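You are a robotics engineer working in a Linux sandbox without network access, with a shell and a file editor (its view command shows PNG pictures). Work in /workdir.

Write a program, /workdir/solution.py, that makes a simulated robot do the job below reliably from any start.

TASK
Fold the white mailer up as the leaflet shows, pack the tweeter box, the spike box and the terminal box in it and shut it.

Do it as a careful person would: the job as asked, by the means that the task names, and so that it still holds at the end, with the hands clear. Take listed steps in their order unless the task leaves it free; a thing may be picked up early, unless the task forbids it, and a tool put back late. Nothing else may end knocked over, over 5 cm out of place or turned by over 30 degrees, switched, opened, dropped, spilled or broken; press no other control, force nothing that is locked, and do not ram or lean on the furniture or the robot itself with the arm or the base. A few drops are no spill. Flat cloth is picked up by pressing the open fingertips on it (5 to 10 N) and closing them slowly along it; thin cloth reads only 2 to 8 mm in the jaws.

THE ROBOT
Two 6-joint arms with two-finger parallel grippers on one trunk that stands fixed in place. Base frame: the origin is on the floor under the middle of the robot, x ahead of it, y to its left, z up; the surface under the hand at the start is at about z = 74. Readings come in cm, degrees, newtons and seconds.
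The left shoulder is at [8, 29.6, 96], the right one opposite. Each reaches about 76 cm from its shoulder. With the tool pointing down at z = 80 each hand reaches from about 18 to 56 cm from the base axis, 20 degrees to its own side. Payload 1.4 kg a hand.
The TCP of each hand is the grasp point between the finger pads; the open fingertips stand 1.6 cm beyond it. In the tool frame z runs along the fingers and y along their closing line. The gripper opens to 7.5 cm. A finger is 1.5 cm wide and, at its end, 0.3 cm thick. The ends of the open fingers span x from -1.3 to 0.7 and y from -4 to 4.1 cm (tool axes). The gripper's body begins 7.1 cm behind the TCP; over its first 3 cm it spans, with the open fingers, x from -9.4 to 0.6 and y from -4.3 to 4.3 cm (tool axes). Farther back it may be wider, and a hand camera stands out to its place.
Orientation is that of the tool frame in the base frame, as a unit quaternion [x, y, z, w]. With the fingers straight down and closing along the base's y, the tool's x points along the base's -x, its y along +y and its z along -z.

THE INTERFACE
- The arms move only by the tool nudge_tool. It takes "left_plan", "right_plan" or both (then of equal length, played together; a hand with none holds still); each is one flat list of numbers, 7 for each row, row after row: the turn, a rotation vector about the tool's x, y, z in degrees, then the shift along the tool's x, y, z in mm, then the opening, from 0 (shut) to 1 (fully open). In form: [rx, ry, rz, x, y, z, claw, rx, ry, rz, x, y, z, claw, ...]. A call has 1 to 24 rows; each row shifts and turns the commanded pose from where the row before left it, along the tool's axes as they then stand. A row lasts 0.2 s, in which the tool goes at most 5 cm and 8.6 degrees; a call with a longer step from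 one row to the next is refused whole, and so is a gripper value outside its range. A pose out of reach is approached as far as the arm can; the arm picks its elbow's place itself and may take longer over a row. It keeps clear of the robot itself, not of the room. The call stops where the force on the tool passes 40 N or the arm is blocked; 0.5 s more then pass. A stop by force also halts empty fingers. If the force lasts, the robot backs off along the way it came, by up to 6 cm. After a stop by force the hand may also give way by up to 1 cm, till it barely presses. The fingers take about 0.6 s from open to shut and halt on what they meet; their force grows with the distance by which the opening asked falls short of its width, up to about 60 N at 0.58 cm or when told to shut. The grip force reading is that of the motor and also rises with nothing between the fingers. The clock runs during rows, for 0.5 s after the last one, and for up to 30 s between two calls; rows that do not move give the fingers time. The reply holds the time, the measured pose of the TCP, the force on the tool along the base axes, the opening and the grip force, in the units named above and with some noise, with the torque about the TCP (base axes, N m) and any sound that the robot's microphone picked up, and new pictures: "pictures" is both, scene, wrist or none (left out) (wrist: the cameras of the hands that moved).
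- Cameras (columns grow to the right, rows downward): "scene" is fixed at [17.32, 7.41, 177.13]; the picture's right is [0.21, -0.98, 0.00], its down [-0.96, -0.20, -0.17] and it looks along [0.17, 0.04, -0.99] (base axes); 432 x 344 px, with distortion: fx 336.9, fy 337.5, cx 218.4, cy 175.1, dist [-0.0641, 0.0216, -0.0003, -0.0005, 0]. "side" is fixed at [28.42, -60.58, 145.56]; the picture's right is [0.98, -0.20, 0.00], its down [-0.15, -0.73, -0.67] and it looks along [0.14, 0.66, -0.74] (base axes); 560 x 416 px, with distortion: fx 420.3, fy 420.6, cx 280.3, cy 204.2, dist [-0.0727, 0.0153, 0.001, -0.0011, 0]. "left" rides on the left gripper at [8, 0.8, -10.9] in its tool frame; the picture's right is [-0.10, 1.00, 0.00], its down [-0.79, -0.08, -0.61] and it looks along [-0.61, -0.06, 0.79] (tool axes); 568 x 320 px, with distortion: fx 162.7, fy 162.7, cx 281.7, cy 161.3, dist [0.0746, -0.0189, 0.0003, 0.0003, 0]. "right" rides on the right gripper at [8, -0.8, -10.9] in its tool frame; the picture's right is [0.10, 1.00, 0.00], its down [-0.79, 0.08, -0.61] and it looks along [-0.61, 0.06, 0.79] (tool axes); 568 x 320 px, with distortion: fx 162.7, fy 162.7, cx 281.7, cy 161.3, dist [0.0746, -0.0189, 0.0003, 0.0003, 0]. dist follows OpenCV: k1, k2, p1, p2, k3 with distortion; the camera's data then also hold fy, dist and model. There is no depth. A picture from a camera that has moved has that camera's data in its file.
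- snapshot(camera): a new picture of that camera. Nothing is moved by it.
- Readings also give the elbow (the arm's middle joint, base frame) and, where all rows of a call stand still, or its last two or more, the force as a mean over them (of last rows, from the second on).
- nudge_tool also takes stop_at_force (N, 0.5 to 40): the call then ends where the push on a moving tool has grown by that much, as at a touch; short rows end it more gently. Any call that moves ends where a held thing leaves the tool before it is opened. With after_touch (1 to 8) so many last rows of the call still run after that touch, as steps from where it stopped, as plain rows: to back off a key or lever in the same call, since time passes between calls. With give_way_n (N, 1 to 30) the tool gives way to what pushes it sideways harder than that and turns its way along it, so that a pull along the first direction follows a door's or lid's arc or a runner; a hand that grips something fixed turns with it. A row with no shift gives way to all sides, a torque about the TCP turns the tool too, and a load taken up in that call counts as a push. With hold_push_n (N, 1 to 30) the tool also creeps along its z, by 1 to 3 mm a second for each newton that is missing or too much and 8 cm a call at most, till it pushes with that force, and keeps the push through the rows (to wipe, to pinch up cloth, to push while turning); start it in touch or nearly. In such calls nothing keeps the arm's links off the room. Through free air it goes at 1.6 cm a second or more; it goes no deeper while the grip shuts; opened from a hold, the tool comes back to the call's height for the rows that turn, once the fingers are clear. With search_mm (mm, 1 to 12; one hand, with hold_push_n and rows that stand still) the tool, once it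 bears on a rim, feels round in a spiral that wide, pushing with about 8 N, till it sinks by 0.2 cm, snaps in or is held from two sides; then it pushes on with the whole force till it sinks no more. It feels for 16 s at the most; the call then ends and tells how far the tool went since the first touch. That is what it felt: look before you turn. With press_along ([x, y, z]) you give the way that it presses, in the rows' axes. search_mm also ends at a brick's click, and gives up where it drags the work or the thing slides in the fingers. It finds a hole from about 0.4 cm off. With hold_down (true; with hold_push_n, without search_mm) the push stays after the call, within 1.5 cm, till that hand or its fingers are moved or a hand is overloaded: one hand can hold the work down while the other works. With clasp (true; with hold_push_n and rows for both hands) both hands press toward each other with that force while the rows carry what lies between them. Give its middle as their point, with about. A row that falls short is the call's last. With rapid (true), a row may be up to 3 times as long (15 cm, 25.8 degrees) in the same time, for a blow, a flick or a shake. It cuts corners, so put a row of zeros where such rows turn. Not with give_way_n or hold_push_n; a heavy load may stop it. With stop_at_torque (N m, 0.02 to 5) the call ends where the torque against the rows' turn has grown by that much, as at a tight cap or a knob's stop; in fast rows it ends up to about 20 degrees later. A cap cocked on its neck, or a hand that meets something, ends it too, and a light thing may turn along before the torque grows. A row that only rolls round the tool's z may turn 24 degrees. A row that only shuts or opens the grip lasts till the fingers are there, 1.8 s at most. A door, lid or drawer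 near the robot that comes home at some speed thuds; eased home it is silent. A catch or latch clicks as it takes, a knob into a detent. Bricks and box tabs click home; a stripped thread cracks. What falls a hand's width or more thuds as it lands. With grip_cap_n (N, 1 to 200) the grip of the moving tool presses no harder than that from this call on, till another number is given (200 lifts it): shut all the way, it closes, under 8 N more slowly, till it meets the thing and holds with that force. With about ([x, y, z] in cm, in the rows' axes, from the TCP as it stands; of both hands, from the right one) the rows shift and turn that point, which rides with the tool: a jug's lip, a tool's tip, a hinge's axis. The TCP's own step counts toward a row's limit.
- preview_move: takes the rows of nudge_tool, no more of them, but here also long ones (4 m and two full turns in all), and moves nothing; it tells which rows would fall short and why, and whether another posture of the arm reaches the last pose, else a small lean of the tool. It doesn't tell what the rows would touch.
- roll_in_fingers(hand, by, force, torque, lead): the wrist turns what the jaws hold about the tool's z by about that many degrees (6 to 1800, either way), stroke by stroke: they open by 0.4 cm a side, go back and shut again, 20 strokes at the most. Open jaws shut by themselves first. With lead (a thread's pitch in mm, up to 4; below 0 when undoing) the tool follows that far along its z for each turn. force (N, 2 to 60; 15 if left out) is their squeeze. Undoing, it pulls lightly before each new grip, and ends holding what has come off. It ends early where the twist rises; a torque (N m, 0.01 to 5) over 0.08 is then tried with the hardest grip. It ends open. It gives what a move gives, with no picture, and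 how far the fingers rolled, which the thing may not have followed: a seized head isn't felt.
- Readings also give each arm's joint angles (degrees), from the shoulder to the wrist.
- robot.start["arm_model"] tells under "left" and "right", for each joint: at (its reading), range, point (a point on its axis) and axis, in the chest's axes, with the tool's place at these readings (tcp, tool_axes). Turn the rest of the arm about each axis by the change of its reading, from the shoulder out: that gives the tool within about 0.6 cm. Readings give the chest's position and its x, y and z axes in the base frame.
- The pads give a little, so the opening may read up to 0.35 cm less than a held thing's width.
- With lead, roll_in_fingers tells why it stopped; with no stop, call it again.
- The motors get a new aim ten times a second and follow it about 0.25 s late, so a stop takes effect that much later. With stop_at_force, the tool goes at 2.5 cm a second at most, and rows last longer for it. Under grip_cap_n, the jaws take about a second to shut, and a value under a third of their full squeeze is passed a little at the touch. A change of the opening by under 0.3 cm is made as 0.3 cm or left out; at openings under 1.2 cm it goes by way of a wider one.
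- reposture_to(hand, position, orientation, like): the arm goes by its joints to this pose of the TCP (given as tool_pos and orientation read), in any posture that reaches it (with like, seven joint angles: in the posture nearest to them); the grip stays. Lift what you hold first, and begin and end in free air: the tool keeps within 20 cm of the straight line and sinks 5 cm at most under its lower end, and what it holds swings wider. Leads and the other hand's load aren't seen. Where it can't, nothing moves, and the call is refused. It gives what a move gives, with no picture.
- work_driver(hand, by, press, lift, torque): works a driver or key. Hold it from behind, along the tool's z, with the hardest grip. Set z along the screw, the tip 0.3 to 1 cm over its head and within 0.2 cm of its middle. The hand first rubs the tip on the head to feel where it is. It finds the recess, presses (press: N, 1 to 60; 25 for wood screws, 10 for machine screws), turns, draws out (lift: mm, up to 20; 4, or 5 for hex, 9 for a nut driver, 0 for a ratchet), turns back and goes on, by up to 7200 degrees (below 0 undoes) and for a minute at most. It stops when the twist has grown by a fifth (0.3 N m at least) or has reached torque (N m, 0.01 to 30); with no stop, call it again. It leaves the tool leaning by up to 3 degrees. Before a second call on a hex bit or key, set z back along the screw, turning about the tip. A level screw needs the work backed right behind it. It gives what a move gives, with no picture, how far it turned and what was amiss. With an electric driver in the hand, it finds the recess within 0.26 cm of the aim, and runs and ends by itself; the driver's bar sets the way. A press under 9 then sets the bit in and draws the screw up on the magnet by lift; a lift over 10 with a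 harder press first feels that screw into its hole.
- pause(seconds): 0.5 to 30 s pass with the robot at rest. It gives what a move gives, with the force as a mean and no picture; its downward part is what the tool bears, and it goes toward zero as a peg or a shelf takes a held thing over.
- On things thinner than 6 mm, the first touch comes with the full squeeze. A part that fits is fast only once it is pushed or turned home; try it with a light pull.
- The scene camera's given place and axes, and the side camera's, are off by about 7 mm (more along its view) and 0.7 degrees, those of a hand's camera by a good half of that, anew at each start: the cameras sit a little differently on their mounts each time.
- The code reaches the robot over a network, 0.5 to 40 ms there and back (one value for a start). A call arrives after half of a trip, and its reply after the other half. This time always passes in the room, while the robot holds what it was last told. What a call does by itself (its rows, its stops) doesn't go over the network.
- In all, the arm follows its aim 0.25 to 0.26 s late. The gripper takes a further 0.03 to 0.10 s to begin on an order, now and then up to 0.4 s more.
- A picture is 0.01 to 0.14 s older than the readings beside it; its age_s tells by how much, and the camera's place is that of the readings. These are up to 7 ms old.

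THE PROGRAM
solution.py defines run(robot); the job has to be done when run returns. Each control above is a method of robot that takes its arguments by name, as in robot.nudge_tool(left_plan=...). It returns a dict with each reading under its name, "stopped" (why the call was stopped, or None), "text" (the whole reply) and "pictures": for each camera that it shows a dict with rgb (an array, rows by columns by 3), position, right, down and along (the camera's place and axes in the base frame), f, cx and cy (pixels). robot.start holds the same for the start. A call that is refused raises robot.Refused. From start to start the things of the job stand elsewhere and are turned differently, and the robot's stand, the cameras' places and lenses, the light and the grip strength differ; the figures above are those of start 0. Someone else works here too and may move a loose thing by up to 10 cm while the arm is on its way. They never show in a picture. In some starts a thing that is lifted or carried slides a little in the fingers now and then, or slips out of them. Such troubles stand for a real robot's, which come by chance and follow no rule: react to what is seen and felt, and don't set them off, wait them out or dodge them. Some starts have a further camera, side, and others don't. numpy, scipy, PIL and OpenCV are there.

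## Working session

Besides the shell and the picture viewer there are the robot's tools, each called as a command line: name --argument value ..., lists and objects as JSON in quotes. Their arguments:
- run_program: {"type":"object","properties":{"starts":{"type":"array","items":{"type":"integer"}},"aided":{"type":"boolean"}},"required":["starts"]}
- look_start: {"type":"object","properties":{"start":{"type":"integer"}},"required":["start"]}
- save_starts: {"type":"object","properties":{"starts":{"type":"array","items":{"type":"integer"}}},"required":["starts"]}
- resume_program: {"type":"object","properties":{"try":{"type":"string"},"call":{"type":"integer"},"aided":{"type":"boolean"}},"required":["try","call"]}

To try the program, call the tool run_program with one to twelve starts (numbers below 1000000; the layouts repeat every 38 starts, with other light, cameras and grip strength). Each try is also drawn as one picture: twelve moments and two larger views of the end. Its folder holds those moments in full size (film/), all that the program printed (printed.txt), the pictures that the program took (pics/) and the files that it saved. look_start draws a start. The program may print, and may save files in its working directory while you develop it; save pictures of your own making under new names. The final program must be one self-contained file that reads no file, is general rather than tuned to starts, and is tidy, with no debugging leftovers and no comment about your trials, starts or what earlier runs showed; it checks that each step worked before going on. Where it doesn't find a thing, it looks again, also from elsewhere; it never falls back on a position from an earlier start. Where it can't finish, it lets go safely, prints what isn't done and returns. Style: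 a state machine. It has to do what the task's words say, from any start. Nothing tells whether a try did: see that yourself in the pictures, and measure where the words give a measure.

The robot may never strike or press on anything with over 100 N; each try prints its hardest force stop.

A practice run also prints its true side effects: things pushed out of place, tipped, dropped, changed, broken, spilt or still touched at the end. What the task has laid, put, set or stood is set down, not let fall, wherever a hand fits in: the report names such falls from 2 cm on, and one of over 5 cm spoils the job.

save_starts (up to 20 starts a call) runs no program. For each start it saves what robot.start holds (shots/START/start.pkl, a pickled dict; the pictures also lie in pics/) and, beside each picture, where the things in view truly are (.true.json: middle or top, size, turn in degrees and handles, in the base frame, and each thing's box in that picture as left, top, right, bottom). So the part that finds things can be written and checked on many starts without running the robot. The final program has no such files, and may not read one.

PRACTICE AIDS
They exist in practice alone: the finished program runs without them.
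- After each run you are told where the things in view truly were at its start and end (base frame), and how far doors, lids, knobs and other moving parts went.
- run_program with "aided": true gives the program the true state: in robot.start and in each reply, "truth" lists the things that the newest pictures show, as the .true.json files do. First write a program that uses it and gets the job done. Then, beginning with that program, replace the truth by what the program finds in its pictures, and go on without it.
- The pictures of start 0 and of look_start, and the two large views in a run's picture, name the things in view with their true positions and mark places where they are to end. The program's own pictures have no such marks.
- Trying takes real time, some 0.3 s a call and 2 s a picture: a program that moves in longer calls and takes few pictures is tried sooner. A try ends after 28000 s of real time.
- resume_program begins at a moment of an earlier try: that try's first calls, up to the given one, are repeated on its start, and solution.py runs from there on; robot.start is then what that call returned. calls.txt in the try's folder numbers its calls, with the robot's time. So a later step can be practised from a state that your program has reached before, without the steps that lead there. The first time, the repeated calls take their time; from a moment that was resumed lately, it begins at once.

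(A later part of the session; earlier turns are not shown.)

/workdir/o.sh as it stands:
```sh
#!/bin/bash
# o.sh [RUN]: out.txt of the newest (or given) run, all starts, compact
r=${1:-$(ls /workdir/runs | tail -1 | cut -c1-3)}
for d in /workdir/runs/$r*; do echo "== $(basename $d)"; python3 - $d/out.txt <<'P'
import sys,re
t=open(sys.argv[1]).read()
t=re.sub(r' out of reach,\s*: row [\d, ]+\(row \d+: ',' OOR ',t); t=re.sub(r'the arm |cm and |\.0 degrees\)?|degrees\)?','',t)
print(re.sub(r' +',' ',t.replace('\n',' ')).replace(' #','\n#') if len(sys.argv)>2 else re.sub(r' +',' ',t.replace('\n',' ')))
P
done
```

run_program --starts '[0,2,6,9,21,23,30,33]' --aided true

```text
start 0: the program ran to its end; ended at 837 s after 651 calls; force stops 0; side effects: none; picture: runs/088_start0/film.png
truly, at the start (base frame, cm): white mailer middle [26.9, 12.8, 74.1], turned -57.0 degrees; tweeter box middle [37.5, 42.6, 74.9], turned -129.0 degrees; white mailer inside top [27.3, 13.0, 74.3], turned -57.0 degrees; spike box middle [22.4, -27.4, 74.8], turned 129.0 degrees; terminal box middle [48.7, -8.6, 74.8], turned -101.0 degrees; white mailer right inner wall middle [39.0, -5.5, 74.1], turned to 0.0 degrees (shut 90.0, open 0.0); white mailer right wall top middle [36.9, -2.2, 74.1], turned to 0.0 degrees (shut 90.0, open 0.0); white mailer right front ear middle [26.1, -3.0, 74.1], turned to -0.0 degrees (shut 90.0, open 0.0); white mailer right outer wall middle [34.7, 1.1, 74.1], turned to -0.0 degrees (shut 90.0, open 0.0); white mailer left back ear middle [27.8, 28.5, 74.1], turned to 0.0 degrees (shut 90.0, open 0.0); white mailer back wall middle [34.9, 18.0, 74.1], turned to -0.0 degrees (shut 90.0, open 0.0); white mailer left lid wing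 middle [36.2, 33.1, 74.1], turned to 0.0 degrees (shut 90.0, open 0.0); white mailer lid middle [42.8, 23.2, 74.1], turned to -0.0 degrees (shut 90.0, open 0.0); white mailer left outer wall middle [19.2, 24.4, 74.1], turned to -0.0 degrees (shut 90.0, open 0.0); white mailer right back ear middle [41.8, 7.4, 74.1], turned to 0.0 degrees (shut 90.0, open 0.0); white mailer left wall top middle [17.0, 27.8, 74.1], turned to 0.0 degrees (shut 90.0, open 0.0)
truly, at the end (base frame, cm): white mailer middle [43.6, -0.3, 74.1], turned -83.0 degrees; tweeter box middle [43.7, -0.1, 75.2], turned -83.0 degrees; white mailer inside top [44.0, -0.2, 74.3], turned -83.0 degrees; terminal box middle [44.8, -6.1, 75.1], turned -171.0 degrees; white mailer left wall top middle [42.4, 9.6, 81.5], turned to 76.7 degrees (shut 90.0, open 0.0); white mailer left lid wing middle [42.0, 8.5, 82.5], turned to 95.0 degrees (shut 90.0, open 0.0); white mailer right wall top middle [44.8, -10.2, 81.5], turned to 78.1 degrees (shut 90.0, open 0.0); white mailer right lid wing middle [44.2, -9.3, 82.5], turned to 94.9 degrees (shut 90.0, open 0.0); white mailer left outer wall middle [42.3, 10.0, 77.8], turned to 89.8 degrees (shut 90.0, open 0.0); white mailer right outer wall middle [44.8, -10.6, 77.8], turned to 89.7 degrees (shut 90.0, open 0.0); white mailer tuck flap middle [36.8, -1.1, 87.0], turned to 52.2 degrees (shut 90.0, open 0.0); red plug middle [38.8, -50.6, 74.7], turned -90.0 degrees; white mailer lid middle [44.6, -0.2, 84.7], turned to 54.3 degrees (shut 90.0, open 0.0); red lead middle [26.4, -53.0, 74.3]; red plug middle [38.8, -55.4, 74.7], turned -90.0 degrees; white mailer front wall middle [37.8, -1.0, 77.8], turned to 91.0 degrees (shut 90.0, open 0.0)
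truly, parts that move: white mailer right inner wall turns from 90 (shut) to 0 (open) degrees: 0 at the start, 0 to 132 on the way, 100.5 at the end; white mailer right wall top turns from 90 (shut) to 0 (open) degrees: 0 at the start, -0.5 to 80.8 on the way, 78.1 at the end; white mailer right front ear turns from 90 (shut) to 0 (open) degrees: -0 at the start, -72.9 to 151.8 on the way, 89.5 at the end; white mailer right outer wall turns from 90 (shut) to 0 (open) degrees: -0 at the start, -0 to 90.4 on the way, 89.7 at the end; white mailer left back ear turns from 90 (shut) to 0 (open) degrees: 0 at the start, -72.1 to 158.9 on the way, 89.5 at the end; white mailer back wall turns from 90 (shut) to 0 (open) degrees: -0 at the start, -0.1 to 159.5 on the way, 91 at the end; white mailer left lid wing turns from 90 (shut) to 0 (open) degrees: 0 at the start, 0 to 172 on the way, 95 at the end; white mailer lid turns from 90 (shut) to 0 (open) degrees: -0 at the start, -40.6 to 86.6 on the way, 54.3 at the end
GIVE UP shut failed again and again

start 2: the program ran to its end; ended at 169 s after 210 calls; force stops 0; side effects: none; picture: runs/088_start2/film.png
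truly, at the start (base frame, cm): white mailer middle [30.2, -2.2, 74.1], turned -64.0 degrees; tweeter box middle [20.4, 24.8, 74.9], turned 29.0 degrees; white mailer inside top [30.5, -2.1, 74.3], turned -64.0 degrees; spike box middle [49.0, -33.0, 74.8], turned 45.0 degrees; terminal box middle [29.0, -31.1, 74.8], turned -102.0 degrees; white mailer right front ear middle [27.2, -17.7, 74.1], turned to -0.0 degrees (shut 90.0, open 0.0); white mailer right wall top middle [38.0, -18.5, 74.1], turned to 0.0 degrees (shut 90.0, open 0.0); white mailer left outer wall middle [24.1, 10.4, 74.1], turned to -0.0 degrees (shut 90.0, open 0.0); white mailer right inner wall middle [39.7, -22.0, 74.1], turned to 0.0 degrees (shut 90.0, open 0.0); white mailer right outer wall middle [36.2, -14.9, 74.1], turned to -0.0 degrees (shut 90.0, open 0.0); white mailer left wall top middle [22.4, 14.0, 74.1], turned to 0.0 degrees (shut 90.0, open 0.0); white mailer left back ear middle [33.2, 13.2, 74.1], turned to 0.0 degrees (shut 90.0, open 0.0); white mailer left front ear middle [16.2, 5.1, 74.1], turned to -0.0 degrees (shut 90.0, open 0.0); white mailer back wall middle [38.8, 1.9, 74.1], turned to -0.0 degrees (shut 90.0, open 0.0); white mailer front wall middle [21.6, -6.4, 74.1], turned to -0.0 degrees (shut 90.0, open 0.0); white mailer left inner wall middle [20.7, 17.5, 74.1], turned to 0.0 degrees (shut 90.0, open 0.0)
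truly, at the end (base frame, cm): white mailer middle [30.2, -2.2, 74.1], turned -64.0 degrees; tweeter box middle [20.4, 24.8, 74.9], turned 29.0 degrees; white mailer inside top [30.5, -2.1, 74.3], turned -64.0 degrees; spike box middle [43.8, -45.0, 74.8], turned -22.0 degrees; terminal box middle [29.0, -31.1, 74.8], turned -102.0 degrees; white mailer right inner wall middle [39.7, -22.0, 74.1], turned to 0.0 degrees (shut 90.0, open 0.0); white mailer right wall top middle [38.0, -18.5, 74.1], turned to 0.0 degrees (shut 90.0, open 0.0); white mailer left lid wing middle [42.1, 16.7, 74.1], turned to 0.0 degrees (shut 90.0, open 0.0); white mailer right outer wall middle [36.2, -14.9, 74.1], turned to -0.0 degrees (shut 90.0, open 0.0); white mailer right front ear middle [27.2, -17.7, 74.1], turned to -0.0 degrees (shut 90.0, open 0.0); white mailer left back ear middle [33.2, 13.2, 74.1], turned to 0.0 degrees (shut 90.0, open 0.0); white mailer left inner wall middle [20.7, 17.5, 74.1], turned to 0.0 degrees (shut 90.0, open 0.0); white mailer left wall top middle [22.4, 14.0, 74.1], turned to 0.0 degrees (shut 90.0, open 0.0); white mailer right back ear middle [44.1, -9.6, 74.1], turned to 0.0 degrees (shut 90.0, open 0.0); white mailer left outer wall middle [24.1, 10.4, 74.1], turned to -0.0 degrees (shut 90.0, open 0.0); white mailer lid middle [47.3, 5.9, 74.1], turned to -0.0 degrees (shut 90.0, open 0.0)
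truly, parts that move: white mailer right front ear turns from 90 (shut) to 0 (open) degrees: -0 at the start, -0 to -0 on the way, -0 at the end; white mailer right wall top turns from 90 (shut) to 0 (open) degrees: 0 at the start, 0 to 0 on the way, 0 at the end; white mailer left outer wall turns from 90 (shut) to 0 (open) degrees: -0 at the start, -0 to -0 on the way, -0 at the end; white mailer right inner wall turns from 90 (shut) to 0 (open) degrees: 0 at the start, 0 to 0 on the way, 0 at the end; white mailer right outer wall turns from 90 (shut) to 0 (open) degrees: -0 at the start, -0 to -0 on the way, -0 at the end; white mailer left wall top turns from 90 (shut) to 0 (open) degrees: 0 at the start, 0 to 0 on the way, 0 at the end; white mailer left back ear turns from 90 (shut) to 0 (open) degrees: 0 at the start, 0 to 0 on the way, 0 at the end; white mailer left front ear turns from 90 (shut) to 0 (open) degrees: -0 at the start, -0 to -0 on the way, -0 at the end
GIVE UP park failed again and again

start 6: the program ran to its end; ended at 666 s after 446 calls; force stops 1, the hardest at 40 N; side effects: none; picture: runs/088_start6/film.png
truly, at the start (base frame, cm): white mailer middle [47.6, 3.4, 74.1], turned -144.0 degrees; tweeter box middle [55.4, 42.3, 74.9], turned -30.0 degrees; white mailer inside top [47.8, 3.1, 74.3], turned -144.0 degrees; spike box middle [27.2, -27.5, 74.8], turned 19.0 degrees; terminal box middle [49.4, -36.3, 74.8], turned -52.0 degrees; white mailer right inner wall middle [29.8, -9.4, 74.1], turned to 0.0 degrees (shut 90.0, open 0.0); white mailer right back ear middle [42.8, -11.6, 74.1], turned to 0.0 degrees (shut 90.0, open 0.0); white mailer right wall top middle [33.0, -7.1, 74.1], turned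 to 0.0 degrees (shut 90.0, open 0.0); white mailer right lid wing middle [49.0, -18.9, 74.1], turned to 0.0 degrees (shut 90.0, open 0.0); white mailer right outer wall middle [36.2, -4.8, 74.1], turned to -0.0 degrees (shut 90.0, open 0.0); white mailer right front ear middle [31.8, 3.7, 74.1], turned to -0.0 degrees (shut 90.0, open 0.0); white mailer front wall middle [42.0, 11.1, 74.1], turned to 0.0 degrees (shut 90.0, open 0.0); white mailer back wall middle [53.2, -4.3, 74.1], turned to -0.0 degrees (shut 90.0, open 0.0); white mailer lid middle [58.6, -11.9, 74.1], turned to -0.0 degrees (shut 90.0, open 0.0); white mailer left front ear middle [52.3, 18.5, 74.1], turned to -0.0 degrees (shut 90.0, open 0.0); white mailer tuck flap middle [63.9, -19.3, 74.1], turned to -0.0 degrees (shut 90.0, open 0.0)
truly, at the end (base frame, cm): white mailer middle [40.6, 2.5, 74.1], turned -86.0 degrees; tweeter box middle [55.4, 42.3, 74.9], turned -30.0 degrees; white mailer inside top [41.0, 2.5, 74.3], turned -86.0 degrees; spike box middle [32.1, -39.1, 74.8], turned -20.0 degrees; terminal box middle [55.9, -36.1, 74.8], turned -7.0 degrees; white mailer left lid wing middle [47.7, 15.0, 86.8], turned to -0.0 degrees (shut 90.0, open 0.0); white mailer left wall top middle [39.8, 12.5, 81.5], turned to 89.4 degrees (shut 90.0, open 0.0); white mailer left outer wall middle [39.8, 12.8, 77.8], turned to 89.6 degrees (shut 90.0, open 0.0); white mailer left inner wall middle [39.8, 12.1, 77.9], turned to 90.1 degrees (shut 90.0, open 0.0); white mailer right lid wing middle [49.5, -8.8, 86.8], turned to 0.1 degrees (shut 90.0, open 0.0); white mailer right wall top middle [41.3, -7.5, 81.5], turned to 81.5 degrees (shut 90.0, open 0.0); white mailer right outer wall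 middle [41.3, -7.8, 77.8], turned to 89.7 degrees (shut 90.0, open 0.0); white mailer right inner wall middle [41.3, -7.1, 78.0], turned to 97.9 degrees (shut 90.0, open 0.0); white mailer right back ear middle [44.6, -7.2, 77.7], turned to 89.5 degrees (shut 90.0, open 0.0); white mailer lid middle [48.6, 3.1, 86.8], turned to -20.3 degrees (shut 90.0, open 0.0); white mailer tuck flap middle [51.8, 3.3, 95.2], turned to -1.0 degrees (shut 90.0, open 0.0)
truly, parts that move: white mailer right inner wall turns from 90 (shut) to 0 (open) degrees: 0 at the start, -0.1 to 131.7 on the way, 97.9 at the end; white mailer right back ear turns from 90 (shut) to 0 (open) degrees: 0 at the start, -73.4 to 155.9 on the way, 89.5 at the end; white mailer right wall top turns from 90 (shut) to 0 (open) degrees: 0 at the start, -0.4 to 81.7 on the way, 81.5 at the end; white mailer right lid wing turns from 90 (shut) to 0 (open) degrees: 0 at the start, 0 to 0.1 on the way, 0.1 at the end; white mailer right outer wall turns from 90 (shut) to 0 (open) degrees: -0 at the start, -0.1 to 90.4 on the way, 89.7 at the end; white mailer right front ear turns from 90 (shut) to 0 (open) degrees: -0 at the start, -72.7 to 156.7 on the way, 89.5 at the end; white mailer front wall turns from 90 (shut) to 0 (open) degrees: 0 at the start, 0 to 159.9 on the way, 89.9 at the end; white mailer back wall turns from 90 (shut) to 0 (open) degrees: -0 at the start, -0.1 to 160 on the way, 89.4 at the end
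GIVE UP roll side failed again and again

start 9: the program ran to its end; ended at 818 s after 611 calls; force stops 0; side effects: none; picture: runs/088_start9/film.png
truly, at the start (base frame, cm): white mailer middle [36.0, 2.6, 74.1], turned -39.0 degrees; tweeter box middle [31.4, 28.7, 74.9], turned -1.0 degrees; white mailer inside top [36.2, 2.9, 74.3], turned -39.0 degrees; spike box middle [21.2, -17.1, 74.8], turned -139.0 degrees; terminal box middle [35.6, -22.0, 74.8], turned -149.0 degrees; white mailer right front ear middle [39.8, -12.7, 74.1], turned to -0.0 degrees (shut 90.0, open 0.0); white mailer front wall middle [29.9, -4.8, 74.1], turned to 0.0 degrees (shut 90.0, open 0.0); white mailer left back ear middle [32.2, 17.9, 74.1], turned to 0.0 degrees (shut 90.0, open 0.0); white mailer left outer wall middle [25.2, 11.5, 74.1], turned to -0.0 degrees (shut 90.0, open 0.0); white mailer left wall top middle [22.1, 14.0, 74.1], turned to 0.0 degrees (shut 90.0, open 0.0); white mailer back wall middle [42.1, 10.0, 74.1], turned to -0.0 degrees (shut 90.0, open 0.0); white mailer left inner wall middle [19.1, 16.5, 74.1], turned to 0.0 degrees (shut 90.0, open 0.0); white mailer left front ear middle [20.3, 3.4, 74.1], turned to -0.0 degrees (shut 90.0, open 0.0); white mailer left lid wing middle [38.8, 24.8, 74.1], turned to 0.0 degrees (shut 90.0, open 0.0); white mailer right outer wall middle [46.8, -6.3, 74.1], turned to -0.0 degrees (shut 90.0, open 0.0); white mailer right wall top middle [49.9, -8.8, 74.1], turned to 0.0 degrees (shut 90.0, open 0.0)
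truly, at the end (base frame, cm): white mailer left wall top middle [41.5, 10.2, 81.5], turned to 79.1 degrees (shut 90.0, open 0.0); white mailer right wall top middle [41.9, -9.8, 81.5], turned to 78.8 degrees (shut 90.0, open 0.0); white mailer left outer wall middle [41.5, 10.5, 77.8], turned to 89.7 degrees (shut 90.0, open 0.0); white mailer left inner wall middle [41.5, 9.8, 78.0], turned to 100.2 degrees (shut 90.0, open 0.0); white mailer right outer wall middle [41.9, -10.2, 77.8], turned to 89.7 degrees (shut 90.0, open 0.0); white mailer right inner wall middle [41.9, -9.4, 78.0], turned to 100.5 degrees (shut 90.0, open 0.0); red plug middle [38.8, -50.6, 74.7], turned -90.0 degrees; white mailer lid middle [41.7, 0.2, 81.2], turned to 91.3 degrees (shut 90.0, open 0.0); red lead middle [26.4, -53.0, 74.3]; red plug middle [38.8, -55.4, 74.7], turned -90.0 degrees; white mailer front wall middle [35.7, 0.1, 77.8], turned to 89.3 degrees (shut 90.0, open 0.0); white mailer back wall middle [47.5, 0.3, 77.8], turned to 91.0 degrees (shut 90.0, open 0.0); test amplifier middle [53.5, -55.5, 77.7], turned -90.0 degrees; mailer leaflet middle [73.9, 7.9, 87.3], turned -93.0 degrees
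truly, parts that move: white mailer right front ear turns from 90 (shut) to 0 (open) degrees: -0 at the start, -74.1 to 160.3 on the way, 89.5 at the end; white mailer front wall turns from 90 (shut) to 0 (open) degrees: 0 at the start, 0 to 160.3 on the way, 89.3 at the end; white mailer left back ear turns from 90 (shut) to 0 (open) degrees: 0 at the start, -69.9 to 155.8 on the way, 89.5 at the end; white mailer left outer wall turns from 90 (shut) to 0 (open) degrees: -0 at the start, -0 to 90.4 on the way, 89.7 at the end; white mailer left wall top turns from 90 (shut) to 0 (open) degrees: 0 at the start, -0.4 to 80.7 on the way, 79.1 at the end; white mailer back wall turns from 90 (shut) to 0 (open) degrees: -0 at the start, -0 to 158.9 on the way, 91 at the end; white mailer left inner wall turns from 90 (shut) to 0 (open) degrees: 0 at the start, 0 to 131.9 on the way, 100.2 at the end; white mailer left front ear turns from 90 (shut) to 0 (open) degrees: -0 at the start, -74.3 to 159.4 on the way, 89.5 at the end
DONE

start 21: the program ran to its end; ended at 838 s after 673 calls; force stops 0; side effects: none; picture: runs/088_start21/film.png
truly, at the start (base frame, cm): white mailer middle [26.9, 14.0, 74.1], turned -122.0 degrees; tweeter box middle [34.4, 53.5, 74.9], turned -172.0 degrees; white mailer inside top [27.2, 13.8, 74.3], turned -122.0 degrees; spike box middle [23.9, -18.8, 74.8], turned -10.0 degrees; terminal box middle [51.9, -22.2, 74.8], turned -167.0 degrees; white mailer right back ear middle [28.2, -1.7, 74.1], turned to 0.0 degrees (shut 90.0, open 0.0); white mailer right outer wall middle [19.5, 2.1, 74.1], turned to -0.0 degrees (shut 90.0, open 0.0); white mailer right wall top middle [17.4, -1.3, 74.1], turned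 to 0.0 degrees (shut 90.0, open 0.0); white mailer right lid wing middle [36.7, -6.1, 74.1], turned to 0.0 degrees (shut 90.0, open 0.0); white mailer right inner wall middle [15.3, -4.6, 74.1], turned to 0.0 degrees (shut 90.0, open 0.0); white mailer back wall middle [35.0, 9.0, 74.1], turned to -0.0 degrees (shut 90.0, open 0.0); white mailer left front ear middle [25.5, 29.7, 74.1], turned to -0.0 degrees (shut 90.0, open 0.0); white mailer left outer wall middle [34.2, 26.0, 74.1], turned to -0.0 degrees (shut 90.0, open 0.0); white mailer left wall top middle [36.3, 29.3, 74.1], turned to 0.0 degrees (shut 90.0, open 0.0); white mailer lid middle [43.0, 4.1, 74.1], turned to -0.0 degrees (shut 90.0, open 0.0); white mailer right front ear middle [12.2, 8.2, 74.1], turned to -0.0 degrees (shut 90.0, open 0.0)
truly, at the end (base frame, cm): white mailer left wall top middle [39.3, 9.7, 81.5], turned to 80.4 degrees (shut 90.0, open 0.0); white mailer right wall top middle [39.3, -10.3, 81.5], turned to 86.9 degrees (shut 90.0, open 0.0); white mailer left outer wall middle [39.3, 10.0, 77.8], turned to 89.7 degrees (shut 90.0, open 0.0); white mailer right outer wall middle [39.3, -10.7, 77.8], turned to 89.6 degrees (shut 90.0, open 0.0); red plug middle [38.9, -45.5, 74.7], turned -90.0 degrees; white mailer left inner wall middle [39.3, 9.3, 78.0], turned to 99.0 degrees (shut 90.0, open 0.0); white mailer right inner wall middle [39.3, -10.0, 77.9], turned to 92.5 degrees (shut 90.0, open 0.0); white mailer left lid wing middle [39.4, 8.6, 78.5], turned to 95.3 degrees (shut 90.0, open 0.0); white mailer right lid wing middle [39.5, -9.3, 78.5], turned to 95.1 degrees (shut 90.0, open 0.0); red lead middle [26.4, -48.0, 74.3]; red plug middle [38.9, -50.3,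 74.7], turned -90.0 degrees; white mailer lid middle [39.3, -0.3, 81.2], turned to 91.3 degrees (shut 90.0, open 0.0); test amplifier middle [53.5, -50.5, 77.7], turned -90.0 degrees; white mailer front wall middle [33.3, -0.3, 77.8], turned to 89.3 degrees (shut 90.0, open 0.0); white mailer back wall middle [45.1, -0.3, 77.8], turned to 91.0 degrees (shut 90.0, open 0.0); mailer leaflet middle [74.7, 16.6, 87.3], turned -90.0 degrees
truly, parts that move: white mailer right back ear turns from 90 (shut) to 0 (open) degrees: 0 at the start, -73.5 to 155.1 on the way, 89.5 at the end; white mailer right outer wall turns from 90 (shut) to 0 (open) degrees: -0 at the start, -0.1 to 90.4 on the way, 89.6 at the end; white mailer right wall top turns from 90 (shut) to 0 (open) degrees: 0 at the start, -0.6 to 88.6 on the way, 86.9 at the end; white mailer right lid wing turns from 90 (shut) to 0 (open) degrees: 0 at the start, 0 to 172 on the way, 95.1 at the end; white mailer right inner wall turns from 90 (shut) to 0 (open) degrees: 0 at the start, -0.1 to 132.2 on the way, 92.5 at the end; white mailer back wall turns from 90 (shut) to 0 (open) degrees: -0 at the start, -0 to 160 on the way, 91 at the end; white mailer left front ear turns from 90 (shut) to 0 (open) degrees: -0 at the start, -74.3 to 155.8 on the way, 89.5 at the end; white mailer left outer wall turns from 90 (shut) to 0 (open) degrees: -0 at the start, -0.1 to 90.4 on the way, 89.7 at the end
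DONE

start 23: the program ran to its end; ended at 907 s after 691 calls; force stops 0; side effects: none; picture: runs/088_start23/film.png
truly, at the start (base frame, cm): white mailer middle [51.0, 17.0, 74.1], turned 42.0 degrees; tweeter box middle [42.4, 53.2, 74.9], turned 56.0 degrees; white mailer inside top [50.7, 17.3, 74.3], turned 42.0 degrees; spike box middle [50.7, -18.9, 74.8], turned 72.0 degrees; terminal box middle [63.0, -5.5, 74.8], turned -98.0 degrees; white mailer left lid wing middle [29.4, 23.0, 74.1], turned to 0.0 degrees (shut 90.0, open 0.0); white mailer lid middle [38.2, 31.1, 74.1], turned to -0.0 degrees (shut 90.0, open 0.0); white mailer left back ear middle [35.3, 15.5, 74.1], turned to 0.0 degrees (shut 90.0, open 0.0); white mailer tuck flap middle [32.2, 37.7, 74.1], turned to -0.0 degrees (shut 90.0, open 0.0); white mailer back wall middle [44.5, 24.1, 74.1], turned to -0.0 degrees (shut 90.0, open 0.0); red lead middle [46.4, -52.9, 74.3]; white mailer left outer wall middle [40.6, 7.6, 74.1], turned to -0.0 degrees (shut 90.0, open 0.0); white mailer right lid wing middle [47.1, 39.1, 74.1], turned to 0.0 degrees (shut 90.0, open 0.0); white mailer left wall top middle [37.7, 4.9, 74.1], turned to 0.0 degrees (shut 90.0, open 0.0); white mailer left inner wall middle [34.8, 2.3, 74.1], turned to 0.0 degrees (shut 90.0, open 0.0); white mailer right back ear middle [54.0, 32.5, 74.1], turned to 0.0 degrees (shut 90.0, open 0.0)
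truly, at the end (base frame, cm): white mailer middle [45.4, -0.2, 74.1], turned -84.0 degrees; tweeter box middle [45.4, -0.1, 75.2], turned 95.0 degrees; white mailer inside top [45.8, -0.1, 74.3], turned -84.0 degrees; terminal box middle [45.9, -6.1, 75.1], turned -172.0 degrees; white mailer left wall top middle [44.4, 9.8, 81.5], turned to 78.0 degrees (shut 90.0, open 0.0); white mailer left lid wing middle [44.1, 8.6, 82.9], turned to 98.3 degrees (shut 90.0, open 0.0); white mailer right lid wing middle [45.9, -9.0, 82.9], turned to 98.3 degrees (shut 90.0, open 0.0); white mailer right wall top middle [46.4, -10.1, 81.5], turned to 77.2 degrees (shut 90.0, open 0.0); white mailer left outer wall middle [44.4, 10.1, 77.8], turned to 89.7 degrees (shut 90.0, open 0.0); white mailer right outer wall middle [46.4, -10.5, 77.8], turned to 89.8 degrees (shut 90.0, open 0.0); white mailer right inner wall middle [46.3, -9.8, 78.0], turned to 102.1 degrees (shut 90.0, open 0.0); white mailer tuck flap middle [39.2, -0.8, 87.1], turned to 64.9 degrees (shut 90.0, open 0.0); white mailer lid middle [46.7, 0.0, 85.0], turned to 50.7 degrees (shut 90.0, open 0.0); white mailer front wall middle [39.5, -0.7, 77.8], turned to 90.2 degrees (shut 90.0, open 0.0); red lead middle [46.4, -52.9, 74.3]; white mailer back wall middle [51.2, 0.4, 77.8], turned to 91.0 degrees (shut 90.0, open 0.0)
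truly, parts that move: white mailer left lid wing turns from 90 (shut) to 0 (open) degrees: 0 at the start, 0 to 172 on the way, 98.3 at the end; white mailer lid turns from 90 (shut) to 0 (open) degrees: -0 at the start, -41.5 to 81.4 on the way, 50.7 at the end; white mailer left back ear turns from 90 (shut) to 0 (open) degrees: 0 at the start, -70.9 to 157.1 on the way, 89.5 at the end; white mailer tuck flap turns from 90 (shut) to 0 (open) degrees: -0 at the start, -5.2 to 114.3 on the way, 64.9 at the end; white mailer back wall turns from 90 (shut) to 0 (open) degrees: -0 at the start, -0.1 to 159.2 on the way, 91 at the end; white mailer left outer wall turns from 90 (shut) to 0 (open) degrees: -0 at the start, -12.2 to 90.4 on the way, 89.7 at the end; white mailer right lid wing turns from 90 (shut) to 0 (open) degrees: 0 at the start, 0 to 172 on the way, 98.3 at the end; white mailer left wall top turns from 90 (shut) to 0 (open) degrees: 0 at the start, -0.6 to 80.7 on the way, 78 at the end
GIVE UP shut failed again and again

start 30: the program ran to its end; ended at 790 s after 536 calls; force stops 1, the hardest at 40 N; side effects: none; picture: runs/088_start30/film.png
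truly, at the start (base frame, cm): white mailer middle [41.0, -1.4, 74.1], turned -81.0 degrees; tweeter box middle [60.6, 22.2, 74.9], turned -71.0 degrees; white mailer inside top [41.4, -1.4, 74.3], turned -81.0 degrees; spike box middle [71.9, -34.5, 74.8], turned -118.0 degrees; terminal box middle [61.4, -31.1, 74.8], turned -124.0 degrees; white mailer left front ear middle [29.6, 9.5, 74.1], turned to -0.0 degrees (shut 90.0, open 0.0); white mailer front wall middle [31.6, -3.0, 74.1], turned to -0.0 degrees (shut 90.0, open 0.0); white mailer right front ear middle [33.7, -15.5, 74.1], turned to -0.0 degrees (shut 90.0, open 0.0); white mailer left outer wall middle [38.7, 12.4, 74.1], turned to -0.0 degrees (shut 90.0, open 0.0); white mailer left wall top middle [38.0, 16.3, 74.1], turned to 0.0 degrees (shut 90.0, open 0.0); white mailer right wall top middle [43.9, -19.2, 74.1], turned to 0.0 degrees (shut 90.0, open 0.0); white mailer right inner wall middle [44.6, -23.0, 74.1], turned to 0.0 degrees (shut 90.0, open 0.0); white mailer right outer wall middle [43.3, -15.2, 74.1], turned to -0.0 degrees (shut 90.0, open 0.0); white mailer left inner wall middle [37.4, 20.2, 74.1], turned to 0.0 degrees (shut 90.0, open 0.0); white mailer left back ear middle [48.2, 12.6, 74.1], turned to 0.0 degrees (shut 90.0, open 0.0); white mailer right back ear middle [52.3, -12.4, 74.1], turned to 0.0 degrees (shut 90.0, open 0.0)
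truly, at the end (base frame, cm): white mailer left wall top middle [39.4, 10.3, 81.5], turned to 78.5 degrees (shut 90.0, open 0.0); white mailer right wall top middle [40.1, -9.8, 81.5], turned to 80.2 degrees (shut 90.0, open 0.0); white mailer left outer wall middle [39.4, 10.6, 77.8], turned to 89.7 degrees (shut 90.0, open 0.0); white mailer left inner wall middle [39.4, 9.9, 78.0], turned to 100.8 degrees (shut 90.0, open 0.0); white mailer right outer wall middle [40.1, -10.1, 77.8], turned to 89.7 degrees (shut 90.0, open 0.0); white mailer right inner wall middle [40.1, -9.4, 78.0], turned to 99.1 degrees (shut 90.0, open 0.0); white mailer right lid wing middle [40.2, -8.7, 78.5], turned to 95.0 degrees (shut 90.0, open 0.0); white mailer lid middle [39.8, 0.3, 81.2], turned to 91.3 degrees (shut 90.0, open 0.0); white mailer front wall middle [33.8, 0.1, 77.8], turned to 89.3 degrees (shut 90.0, open 0.0); white mailer tuck flap middle [34.1, 0.1, 77.7], turned to 88.4 degrees (shut 90.0, open 0.0); white mailer back wall middle [45.6, 0.4, 77.8], turned to 91.0 degrees (shut 90.0, open 0.0); red lead middle [41.4, -63.0, 74.3]; red plug middle [53.8, -60.6, 74.7], turned -90.0 degrees
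truly, parts that move: white mailer left front ear turns from 90 (shut) to 0 (open) degrees: -0 at the start, -74.2 to 157.8 on the way, 89.5 at the end; white mailer front wall turns from 90 (shut) to 0 (open) degrees: -0 at the start, -0 to 160.2 on the way, 89.3 at the end; white mailer right front ear turns from 90 (shut) to 0 (open) degrees: -0 at the start, -74.2 to 156.7 on the way, 89.5 at the end; white mailer left outer wall turns from 90 (shut) to 0 (open) degrees: -0 at the start, -0.1 to 90.4 on the way, 89.7 at the end; white mailer left wall top turns from 90 (shut) to 0 (open) degrees: 0 at the start, -0.6 to 81.1 on the way, 78.5 at the end; white mailer right wall top turns from 90 (shut) to 0 (open) degrees: 0 at the start, -0.4 to 82.1 on the way, 80.2 at the end; white mailer right inner wall turns from 90 (shut) to 0 (open) degrees: 0 at the start, -0.1 to 131 on the way, 99.1 at the end; white mailer right outer wall turns from 90 (shut) to 0 (open) degrees: -0 at the start, -0.1 to 90.4 on the way, 89.7 at the end
DONE

start 33: the program ran to its end; ended at 794 s after 553 calls; force stops 1, the hardest at 40 N; side effects: none; picture: runs/088_start33/film.png
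truly, at the start (base frame, cm): white mailer middle [40.4, 7.0, 74.1], turned -111.0 degrees; tweeter box middle [27.8, 41.0, 74.9], turned -69.0 degrees; white mailer inside top [40.7, 6.9, 74.3], turned -111.0 degrees; spike box middle [35.9, -23.0, 74.8], turned -70.0 degrees; terminal box middle [44.6, -21.6, 74.8], turned -100.0 degrees; white mailer right wall top middle [33.9, -9.8, 74.1], turned to 0.0 degrees (shut 90.0, open 0.0); white mailer right inner wall middle [32.5, -13.5, 74.1], turned to 0.0 degrees (shut 90.0, open 0.0); white mailer right outer wall middle [35.4, -6.1, 74.1], turned to -0.0 degrees (shut 90.0, open 0.0); white mailer right front ear middle [27.1, -1.4, 74.1], turned to -0.0 degrees (shut 90.0, open 0.0); white mailer right back ear middle [44.6, -8.2, 74.1], turned to 0.0 degrees (shut 90.0, open 0.0); white mailer front wall middle [31.5, 10.4, 74.1], turned to -0.0 degrees (shut 90.0, open 0.0); white mailer left front ear middle [36.1, 22.2, 74.1], turned to -0.0 degrees (shut 90.0, open 0.0); white mailer back wall middle [49.3, 3.6, 74.1], turned to -0.0 degrees (shut 90.0, open 0.0); white mailer right lid wing middle [53.8, -10.9, 74.1], turned to 0.0 degrees (shut 90.0, open 0.0); white mailer left outer wall middle [45.4, 20.1, 74.1], turned to -0.0 degrees (shut 90.0, open 0.0); white mailer left wall top middle [46.8, 23.8, 74.1], turned to 0.0 degrees (shut 90.0, open 0.0)
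truly, at the end (base frame, cm): white mailer middle [61.1, 3.4, 74.1], turned -91.0 degrees; tweeter box middle [61.3, 4.1, 75.2], turned 0.0 degrees; white mailer inside top [61.5, 3.4, 74.3], turned -91.0 degrees; spike box middle [61.1, 9.8, 75.1], turned 0.0 degrees; terminal box middle [60.8, -2.2, 75.1], turned -179.0 degrees; red lead middle [36.4, -53.0, 74.3]; red plug middle [48.9, -50.5, 74.7], turned -90.0 degrees; white mailer left lid wing middle [61.2, 12.4, 83.9], turned to 95.0 degrees (shut 90.0, open 0.0); white mailer left wall top middle [61.2, 13.4, 81.5], turned to 78.0 degrees (shut 90.0, open 0.0); white mailer tuck flap middle [56.9, 3.5, 92.3], turned to 3.0 degrees (shut 90.0, open 0.0); white mailer left outer wall middle [61.2, 13.8, 77.8], turned to 89.7 degrees (shut 90.0, open 0.0); white mailer left inner wall middle [61.2, 13.1, 78.0], turned to 101.3 degrees (shut 90.0, open 0.0); red plug middle [48.9, -55.3, 74.7], turned -90.0 degrees; white mailer right lid wing middle [61.0, -5.6, 83.9], turned to 94.6 degrees (shut 90.0, open 0.0); white mailer right wall top middle [61.0, -6.6, 81.5], turned to 77.5 degrees (shut 90.0, open 0.0); white mailer front wall middle [55.2, 3.5, 77.8], turned to 90.6 degrees (shut 90.0, open 0.0)
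truly, parts that move: white mailer right wall top turns from 90 (shut) to 0 (open) degrees: 0 at the start, -0.5 to 80.5 on the way, 77.5 at the end; white mailer right inner wall turns from 90 (shut) to 0 (open) degrees: 0 at the start, 0 to 130.9 on the way, 101.8 at the end; white mailer right outer wall turns from 90 (shut) to 0 (open) degrees: -0 at the start, -0 to 90.4 on the way, 89.7 at the end; white mailer right front ear turns from 90 (shut) to 0 (open) degrees: -0 at the start, -72.8 to 153 on the way, 89.5 at the end; white mailer right back ear turns from 90 (shut) to 0 (open) degrees: 0 at the start, -72.9 to 156.8 on the way, 89.6 at the end; white mailer front wall turns from 90 (shut) to 0 (open) degrees: -0 at the start, -0 to 159.9 on the way, 90.6 at the end; white mailer left front ear turns from 90 (shut) to 0 (open) degrees: -0 at the start, -72.8 to 155.2 on the way, 89.5 at the end; white mailer back wall turns from 90 (shut) to 0 (open) degrees: -0 at the start, -0 to 159.8 on the way, 90.5 at the end
GIVE UP bend tuck failed again and again
```

```bash
cd /workdir; ./o.sh
```

```text
== 088_start0
#0 survey table 12.5 -38.5 68.5 (36.0 -3.0 0) (26.3 12.9 -56) ['scene', 'side'] #76 park spike right (53.0 -32.0 -2) #114 park terminal right (61.0 -25.0 5) >>123 row 4 (right): the held thing left the tool park: the terminal box is not in the fingers #149 park terminal right (61.0 -25.0 5) #174 turn_blank moved (0.6 -0.5 1) #189 raise_front front=17 #208 raise_back lid=11 #226 stand_back back=87 lid=-18 LbE=-38 #249 stand_front front=90 LfE=-37 RfE=-37 #269 slide moved (0.1 0.4 1) #285 turn_ears right RfE=86 RbE=86 #312 turn_ears left LfE=89 LbE=85? #339 roll_side right LbE=90 Rinner=25? >>364 click, click RfE=90 RbE=90 Router=90 Rtop=81 Rinner=98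 #377 roll_side left Linner=26 >>395 row 11 (left): the held thing left the tool >>401 click, click Louter=90 Ltop=80 Linner=100 #416 pack spike >>428 row 5 (right): the held thing left the tool pack: stopped in row 5 (right hand): the held thing left the tool sp now (38.1 -17.1 20) #450 park spike right (45.0 -25.0 7) #475 pack spike sp in (-5.8 0.4 -91) z1.1 #503 pack terminal sp in (-5.8 0.4 -91) z1.1 te in (5.8 0.8 -88) z1.1 #528 pack tweeter sp in (-5.8 0.4 -91) z1.1 te in (5.8 0.8 -88) z1.1 tw in (-0.2 0.3 0) z1.2 #554 bend_tuck tuck=56 moved (0.1 -0.3 1) #568 turn_wing left lid=-14? Lwing=95 #583 turn_wing right Rwing=95 #598 shut lid=52 #617 shut tuck=52 moved (-0.0 1.3 2) #634 shut lid=54 Ltop=77 Rtop=78 moved (0.1 1.4 3) GIVE UP shut failed again and again t=837 real 1061 
== 088_start2
#0 survey table 14.5 -54.5 53.5 (36.0 -3.0 0) (29.3 -2.2 -64) ['scene', 'side'] #73 park spike right (43.0 -45.0 -22) #108 park tweeter left (32.0 44.0 -62) >>114 left OOR would meet the robot's body; short by 1.1 0 >>115 left OOR would meet the robot's body; short by 3.1 1 >>116 left OOR would meet the robot's body; short by 3.0 1 park: the tweeter box is not in the fingers #142 park tweeter left (32.0 44.0 -62) >>148 left OOR would meet the robot's body; short by 1.1 0 >>149 left OOR would meet the robot's body; short by 3.0 1 >>150 left OOR would meet the robot's body; short by 3.0 1 park: the tweeter box is not in the fingers #176 park tweeter left (32.0 44.0 -62) >>182 left OOR would meet the robot's body; short by 1.2 0 >>183 left OOR would meet the robot's body; short by 3.0 1 >>184 left OOR would meet the robot's body; short by 3.0 1 park: the tweeter box is not in the fingers GIVE UP park failed again and again t=166 real 282 
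== 088_start21
#0 survey table 16.5 -33.5 73.5 (38.0 -3.0 0) (27.5 14.3 -121) ['scene', 'side'] #84 park spike right (34.0 -2.0 45) #120 park spike right (61.0 -29.0 1) #157 turn_blank >>159 left OOR would meet the other arm; short by 1.0 1 >>160 left OOR would meet the other arm; short by 4.4 8 >>163 left OOR would meet the other arm; short by 0.8 0 >>163 right OOR would meet the other arm; short by 1.2 0 moved (-19.4 11.8 -68) #187 turn_blank >>191 left OOR would meet the other arm; short by 0.6 1 >>192 row 1 (left): was blocked (hand on something outside) >>193 right OOR would meet the other arm; short by 0.7 1 moved (-7.7 -1.8 -26) #224 park terminal right (39.0 -2.0 40) #267 park terminal left (46.0 46.0 22) #290 turn_blank moved (0.5 -1.6 -2) #305 raise_front front=18 #323 raise_back lid=11 #342 stand_back back=84? lid=-19 LbE=-39 #365 stand_front front=91 LfE=-39 RfE=-38 #385 slide #401 turn_ears right RfE=89 RbE=85? #428 turn_ears left LfE=88 LbE=85? #454 roll_side right back=89 LbE=88 RbE=88 Rinner=25? >>472 row 11 (right): the held thing left the tool >>479 click, click Router=90 Rtop=88 Rinner=91 #494 roll_side left Linner=25 >>512 row 11 (left): the held thing left the tool >>518 click, click Louter=90 Ltop=82 Linner=97 #533 pack spike sp in (-5.7 0.5 89) z1.1 #559 pack terminal sp in (-5.7 0.5 89) z1.1 te in (5.5 0.3 -90) z1.1 #585 pack tweeter sp in (-5.8 0.6 89) z1.1 te in (5.7 0.4 -90) z1.1 tw in (-0.2 0.2 -91) z1.2 #609 bend_tuck tuck=57? #624 turn_wing left lid=-14? Lwing=95 #639 turn_wing right Rwing=95 #654 shut lid=91 tuck=88? DONE t=838 real 1095 
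== 088_start23
#0 survey table 31.5 -39.5 68.5 (42.0 -3.0 0) (50.1 17.1 42) ['scene', 'side'] #73 park spike right (59.0 -33.0 -3) #107 park terminal right (51.0 -2.0 32) park: the terminal box has moved >>113 right OOR can't take that pose from this posture; short by 2.0 1 #121 draw terminal te now (62.1 -17.7 81) #144 turn_blank moved (0.2 -1.4 1) #168 raise_front front=17 #191 raise_back lid=11 #210 stand_back back=87 lid=-19 LbE=-37 #234 stand_front front=90 back=84 LfE=-36 RfE=-36 #270 park terminal right (46.0 -34.0 -6) #306 slide #335 park terminal right (62.0 -22.0 8) #360 turn_ears right RfE=93 RbE=87 sp MISSEEN (57.3 -34.3 -85) true (58.7 -33.1 -3) sp now (57.3 -34.3 -85) #386 turn_ears left LfE=90 LbE=85? sp MISSEEN (56.8 -34.5 -70) true (58.7 -33.1 -3) #412 roll_side right back=89 LbE=89 Rinner=25? sp now (58.9 -32.6 0) >>430 row 11 (right): the held thing left the tool >>436 click, click RfE=90 Router=90 Rtop=80 Rinner=99 #451 roll_side left Linner=25 >>469 row 11 (left): the held thing left the tool >>475 click, click Louter=90 Ltop=81 Linner=99 #490 pack spike >>501 row 6 (right): the held thing left the tool pack: stopped in row 6 (right hand): the held thing left the tool sp now (40.7 -24.0 0) #513 pack spike sp in (-6.3 0.5 90) z1.1 #541 pack terminal sp in (-6.3 0.5 90) z1.1 te in (5.5 0.3 -88) z1.1 #567 pack tweeter sp in (-6.3 0.5 90) z1.1 te in (5.9 0.2 -87) z1.1 tw in (0.0 0.3 180) z1.2 #592 bend_tuck tuck=55 #606 turn_wing left >>614 row 1 (left): the held thing left the tool lid=-13 Lwing=99 moved (0.1 -0.0 1) #624 turn_wing right >>632 row 1 (right): the held thing left the tool Rwing=99 moved (-0.1 0.0 -1) #642 shut lid=49 tuck=65 #660 shut moved (0.0 1.4 2) #676 shut Ltop=78 Rtop=77 Rinner=102 moved (0.0 1.5 4) GIVE UP shut failed again and again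 t=906 real 1193 
== 088_start30
#0 survey table 27.5 -49.5 58.5 (40.0 -3.0 0) (41.2 -1.5 -80) ['scene', 'side'] #58 draw spike sp now (66.6 -44.4 -70) #73 park spike right (56.0 -43.0 -15) #111 park tweeter left (55.0 35.0 6) #135 turn_blank >>141 row 5 (right): 40 N moved (2.1 3.1 4) #154 turn_blank moved (-0.0 0.5 -0) #168 raise_front front=17 #187 raise_back lid=11 #205 stand_back back=88 lid=-20 LbE=-40 RbE=-40 #228 stand_front front=91 back=84 LfE=-38 RfE=-38 #248 slide LbE=-37 #264 turn_ears right RfE=88 RbE=85? moved (-0.0 0.2 1) #290 turn_ears left LfE=89 LbE=88 #316 roll_side right back=89 Rinner=25? >>335 row 11 (right): the held thing left the tool >>341 click, click RbE=90 Router=90 Rtop=82 Rinner=97 #356 roll_side left Linner=25 >>374 row 11 (left): the held thing left the tool >>380 click, click Louter=90 Ltop=80 Linner=99 #395 pack spike sp in (-5.7 0.3 90) z1.1 #422 pack terminal sp in (-5.7 0.3 89) z1.1 te in (5.6 0.5 -89) z1.1 #447 pack tweeter sp in (-5.8 0.2 89) z1.1 te in (5.8 0.5 -88) z1.1 tw in (-0.2 0.3 90) z1.2 #472 bend_tuck tuck=58 #486 turn_wing left lid=-15 Lwing=95 #501 turn_wing right lid=-12 Rwing=95 #516 shut >>523 row 1 (right): the held thing left the tool lid=91 tuck=88 DONE t=790 real 987 
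== 088_start33
#0 survey table 21.5 -39.5 67.5 (40.0 -3.0 0) (39.6 6.7 -112) ['scene', 'side'] #75 park spike right (59.0 -33.0 -3) #111 park terminal right (31.0 -35.0 -11) #135 turn_blank >>139 row 24 (right): 40 N moved (1.0 -1.3 -1) #153 raise_front front=18 #171 raise_back lid=11 #189 stand_back >>199 the right forearm leant on something, up to 4 N back=88 lid=-18 LbE=-39 #212 stand_front front=90 back=83 LfE=-37 RfE=-37 #232 slide RbE=-39 moved (0.3 -0.2 -0) #248 turn_ears right RfE=86 RbE=87 #274 turn_ears left LfE=92 LbE=85? #300 roll_side right front=87 back=89 LbE=88 Rinner=25? >>319 row 11 (right): the held thing left the tool >>325 click, click RfE=90 Router=90 Rtop=80 Rinner=99 #340 roll_side left Linner=25 >>358 row 11 (left): the held thing left the tool >>364 click, click Louter=90 Ltop=81 Linner=99 #379 pack spike sp in (-5.7 0.2 90) z1.1 #405 pack terminal sp in (-5.7 0.2 90) z1.1 te in (5.9 -0.0 -90) z1.1 #432 pack tweeter sp in (-5.7 0.2 90) z1.1 te in (5.9 -0.0 -90) z1.1 tw in (-0.1 0.2 90) z1.2 #457 bend_tuck tuck=54 #472 turn_wing left lid=-14? Lwing=95 #487 turn_wing right Rwing=95 #503 shut >>509 row 3 (right): the held thing left the tool front=91 lid=52 tuck=44 moved (-0.3 1.4 -0) #524 bend_tuck lid=42 tuck=4 moved (-3.3 9.4 -1) #539 bend_tuck lid=-19? Ltop=78 Rtop=78 moved (0.4 9.9 -1) GIVE UP bend tuck failed again and again t=794 real 1036 
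== 088_start6
#0 survey table 21.5 -44.5 63.5 (40.0 -3.0 0) (46.5 3.4 -144) ['scene', 'side'] #72 park spike right (31.0 -39.0 -20) #108 park terminal right (55.0 -36.0 -7) #131 turn_blank moved (-2.6 4.3 -18) #148 turn_blank moved (0.6 0.0 -1) #162 raise_front front=19 #180 raise_back lid=10 #199 stand_back back=88 lid=-20 LbE=-39 RbE=-39 #223 stand_front front=90 back=84 LfE=-37 RfE=-37 #243 slide #258 turn_ears right RfE=89 RbE=88 #284 turn_ears left LfE=88 LbE=85? #310 roll_side right back=89 LbE=90 Rinner=25? >>329 row 11 (right): the held thing left the tool >>335 click, click Router=90 Rtop=81 Rinner=98 #350 roll_side left Linner=24 >>368 row 11 (left): the held thing left the tool >>372 row 3 (left): the held thing left the tool >>374 click, click >>375 left OOR can't take that pose from this posture; short by 0.0 5 >>376 row 3 (right): 40 N roll side: stopped in row 3 (right hand): the force on the tool passed its limit at 40 N (the readings are from after the stop) Louter=90 Ltop=79 Linner=100 moved (-2.6 -0.3 4) #389 roll_side left Ltop=90 Linner=90 #417 roll_side left GIVE UP roll side failed again and again t=664 real 871 
== 088_start9
#0 survey table 15.5 -39.5 68.5 (36.0 -3.0 0) (35.5 2.7 -39) ['scene', 'side'] #91 park spike right (30.0 -34.0 -9) #129 park terminal right (59.0 -33.0 -3) #167 park tweeter left (42.0 46.0 24) #190 turn_blank moved (0.9 -1.2 1) #205 raise_front front=18 #224 raise_back lid=11 #243 stand_back back=87 lid=-19 LbE=-37 #266 stand_front front=91 LfE=-38 RfE=-38 #286 slide RbE=-37 moved (0.1 0.0 1) #302 turn_ears right RfE=91 RbE=85? moved (-0.3 0.6 3) #328 turn_ears left LfE=88 LbE=88 #354 slide RbE=4 moved (-0.1 0.3 1) #370 turn_ears right RbE=85? #390 roll_side right RbE=90 Rinner=25? >>409 row 11 (right): the held thing left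 the tool >>415 click, click Router=90 Rtop=81 Rinner=99 #430 roll_side left Linner=25 >>453 click, click Louter=90 Ltop=81 Linner=99 #466 pack spike moved (-0.2 1.0 1) sp in (-5.9 -0.1 -88) z1.1 #494 pack terminal sp in (-5.9 -0.1 -88) z1.1 te in (5.5 0.6 -88) z1.1 #520 pack tweeter sp in (-5.9 -0.1 -88) z1.1 te in (5.8 0.7 -87) z1.1 tw in (-0.1 0.5 -89) z1.2 #545 bend_tuck tuck=58 #561 turn_wing left lid=-14? Lwing=95 #577 turn_wing right Rwing=96 #592 shut back=91 lid=91 tuck=88? DONE t=818 real 1058 
```

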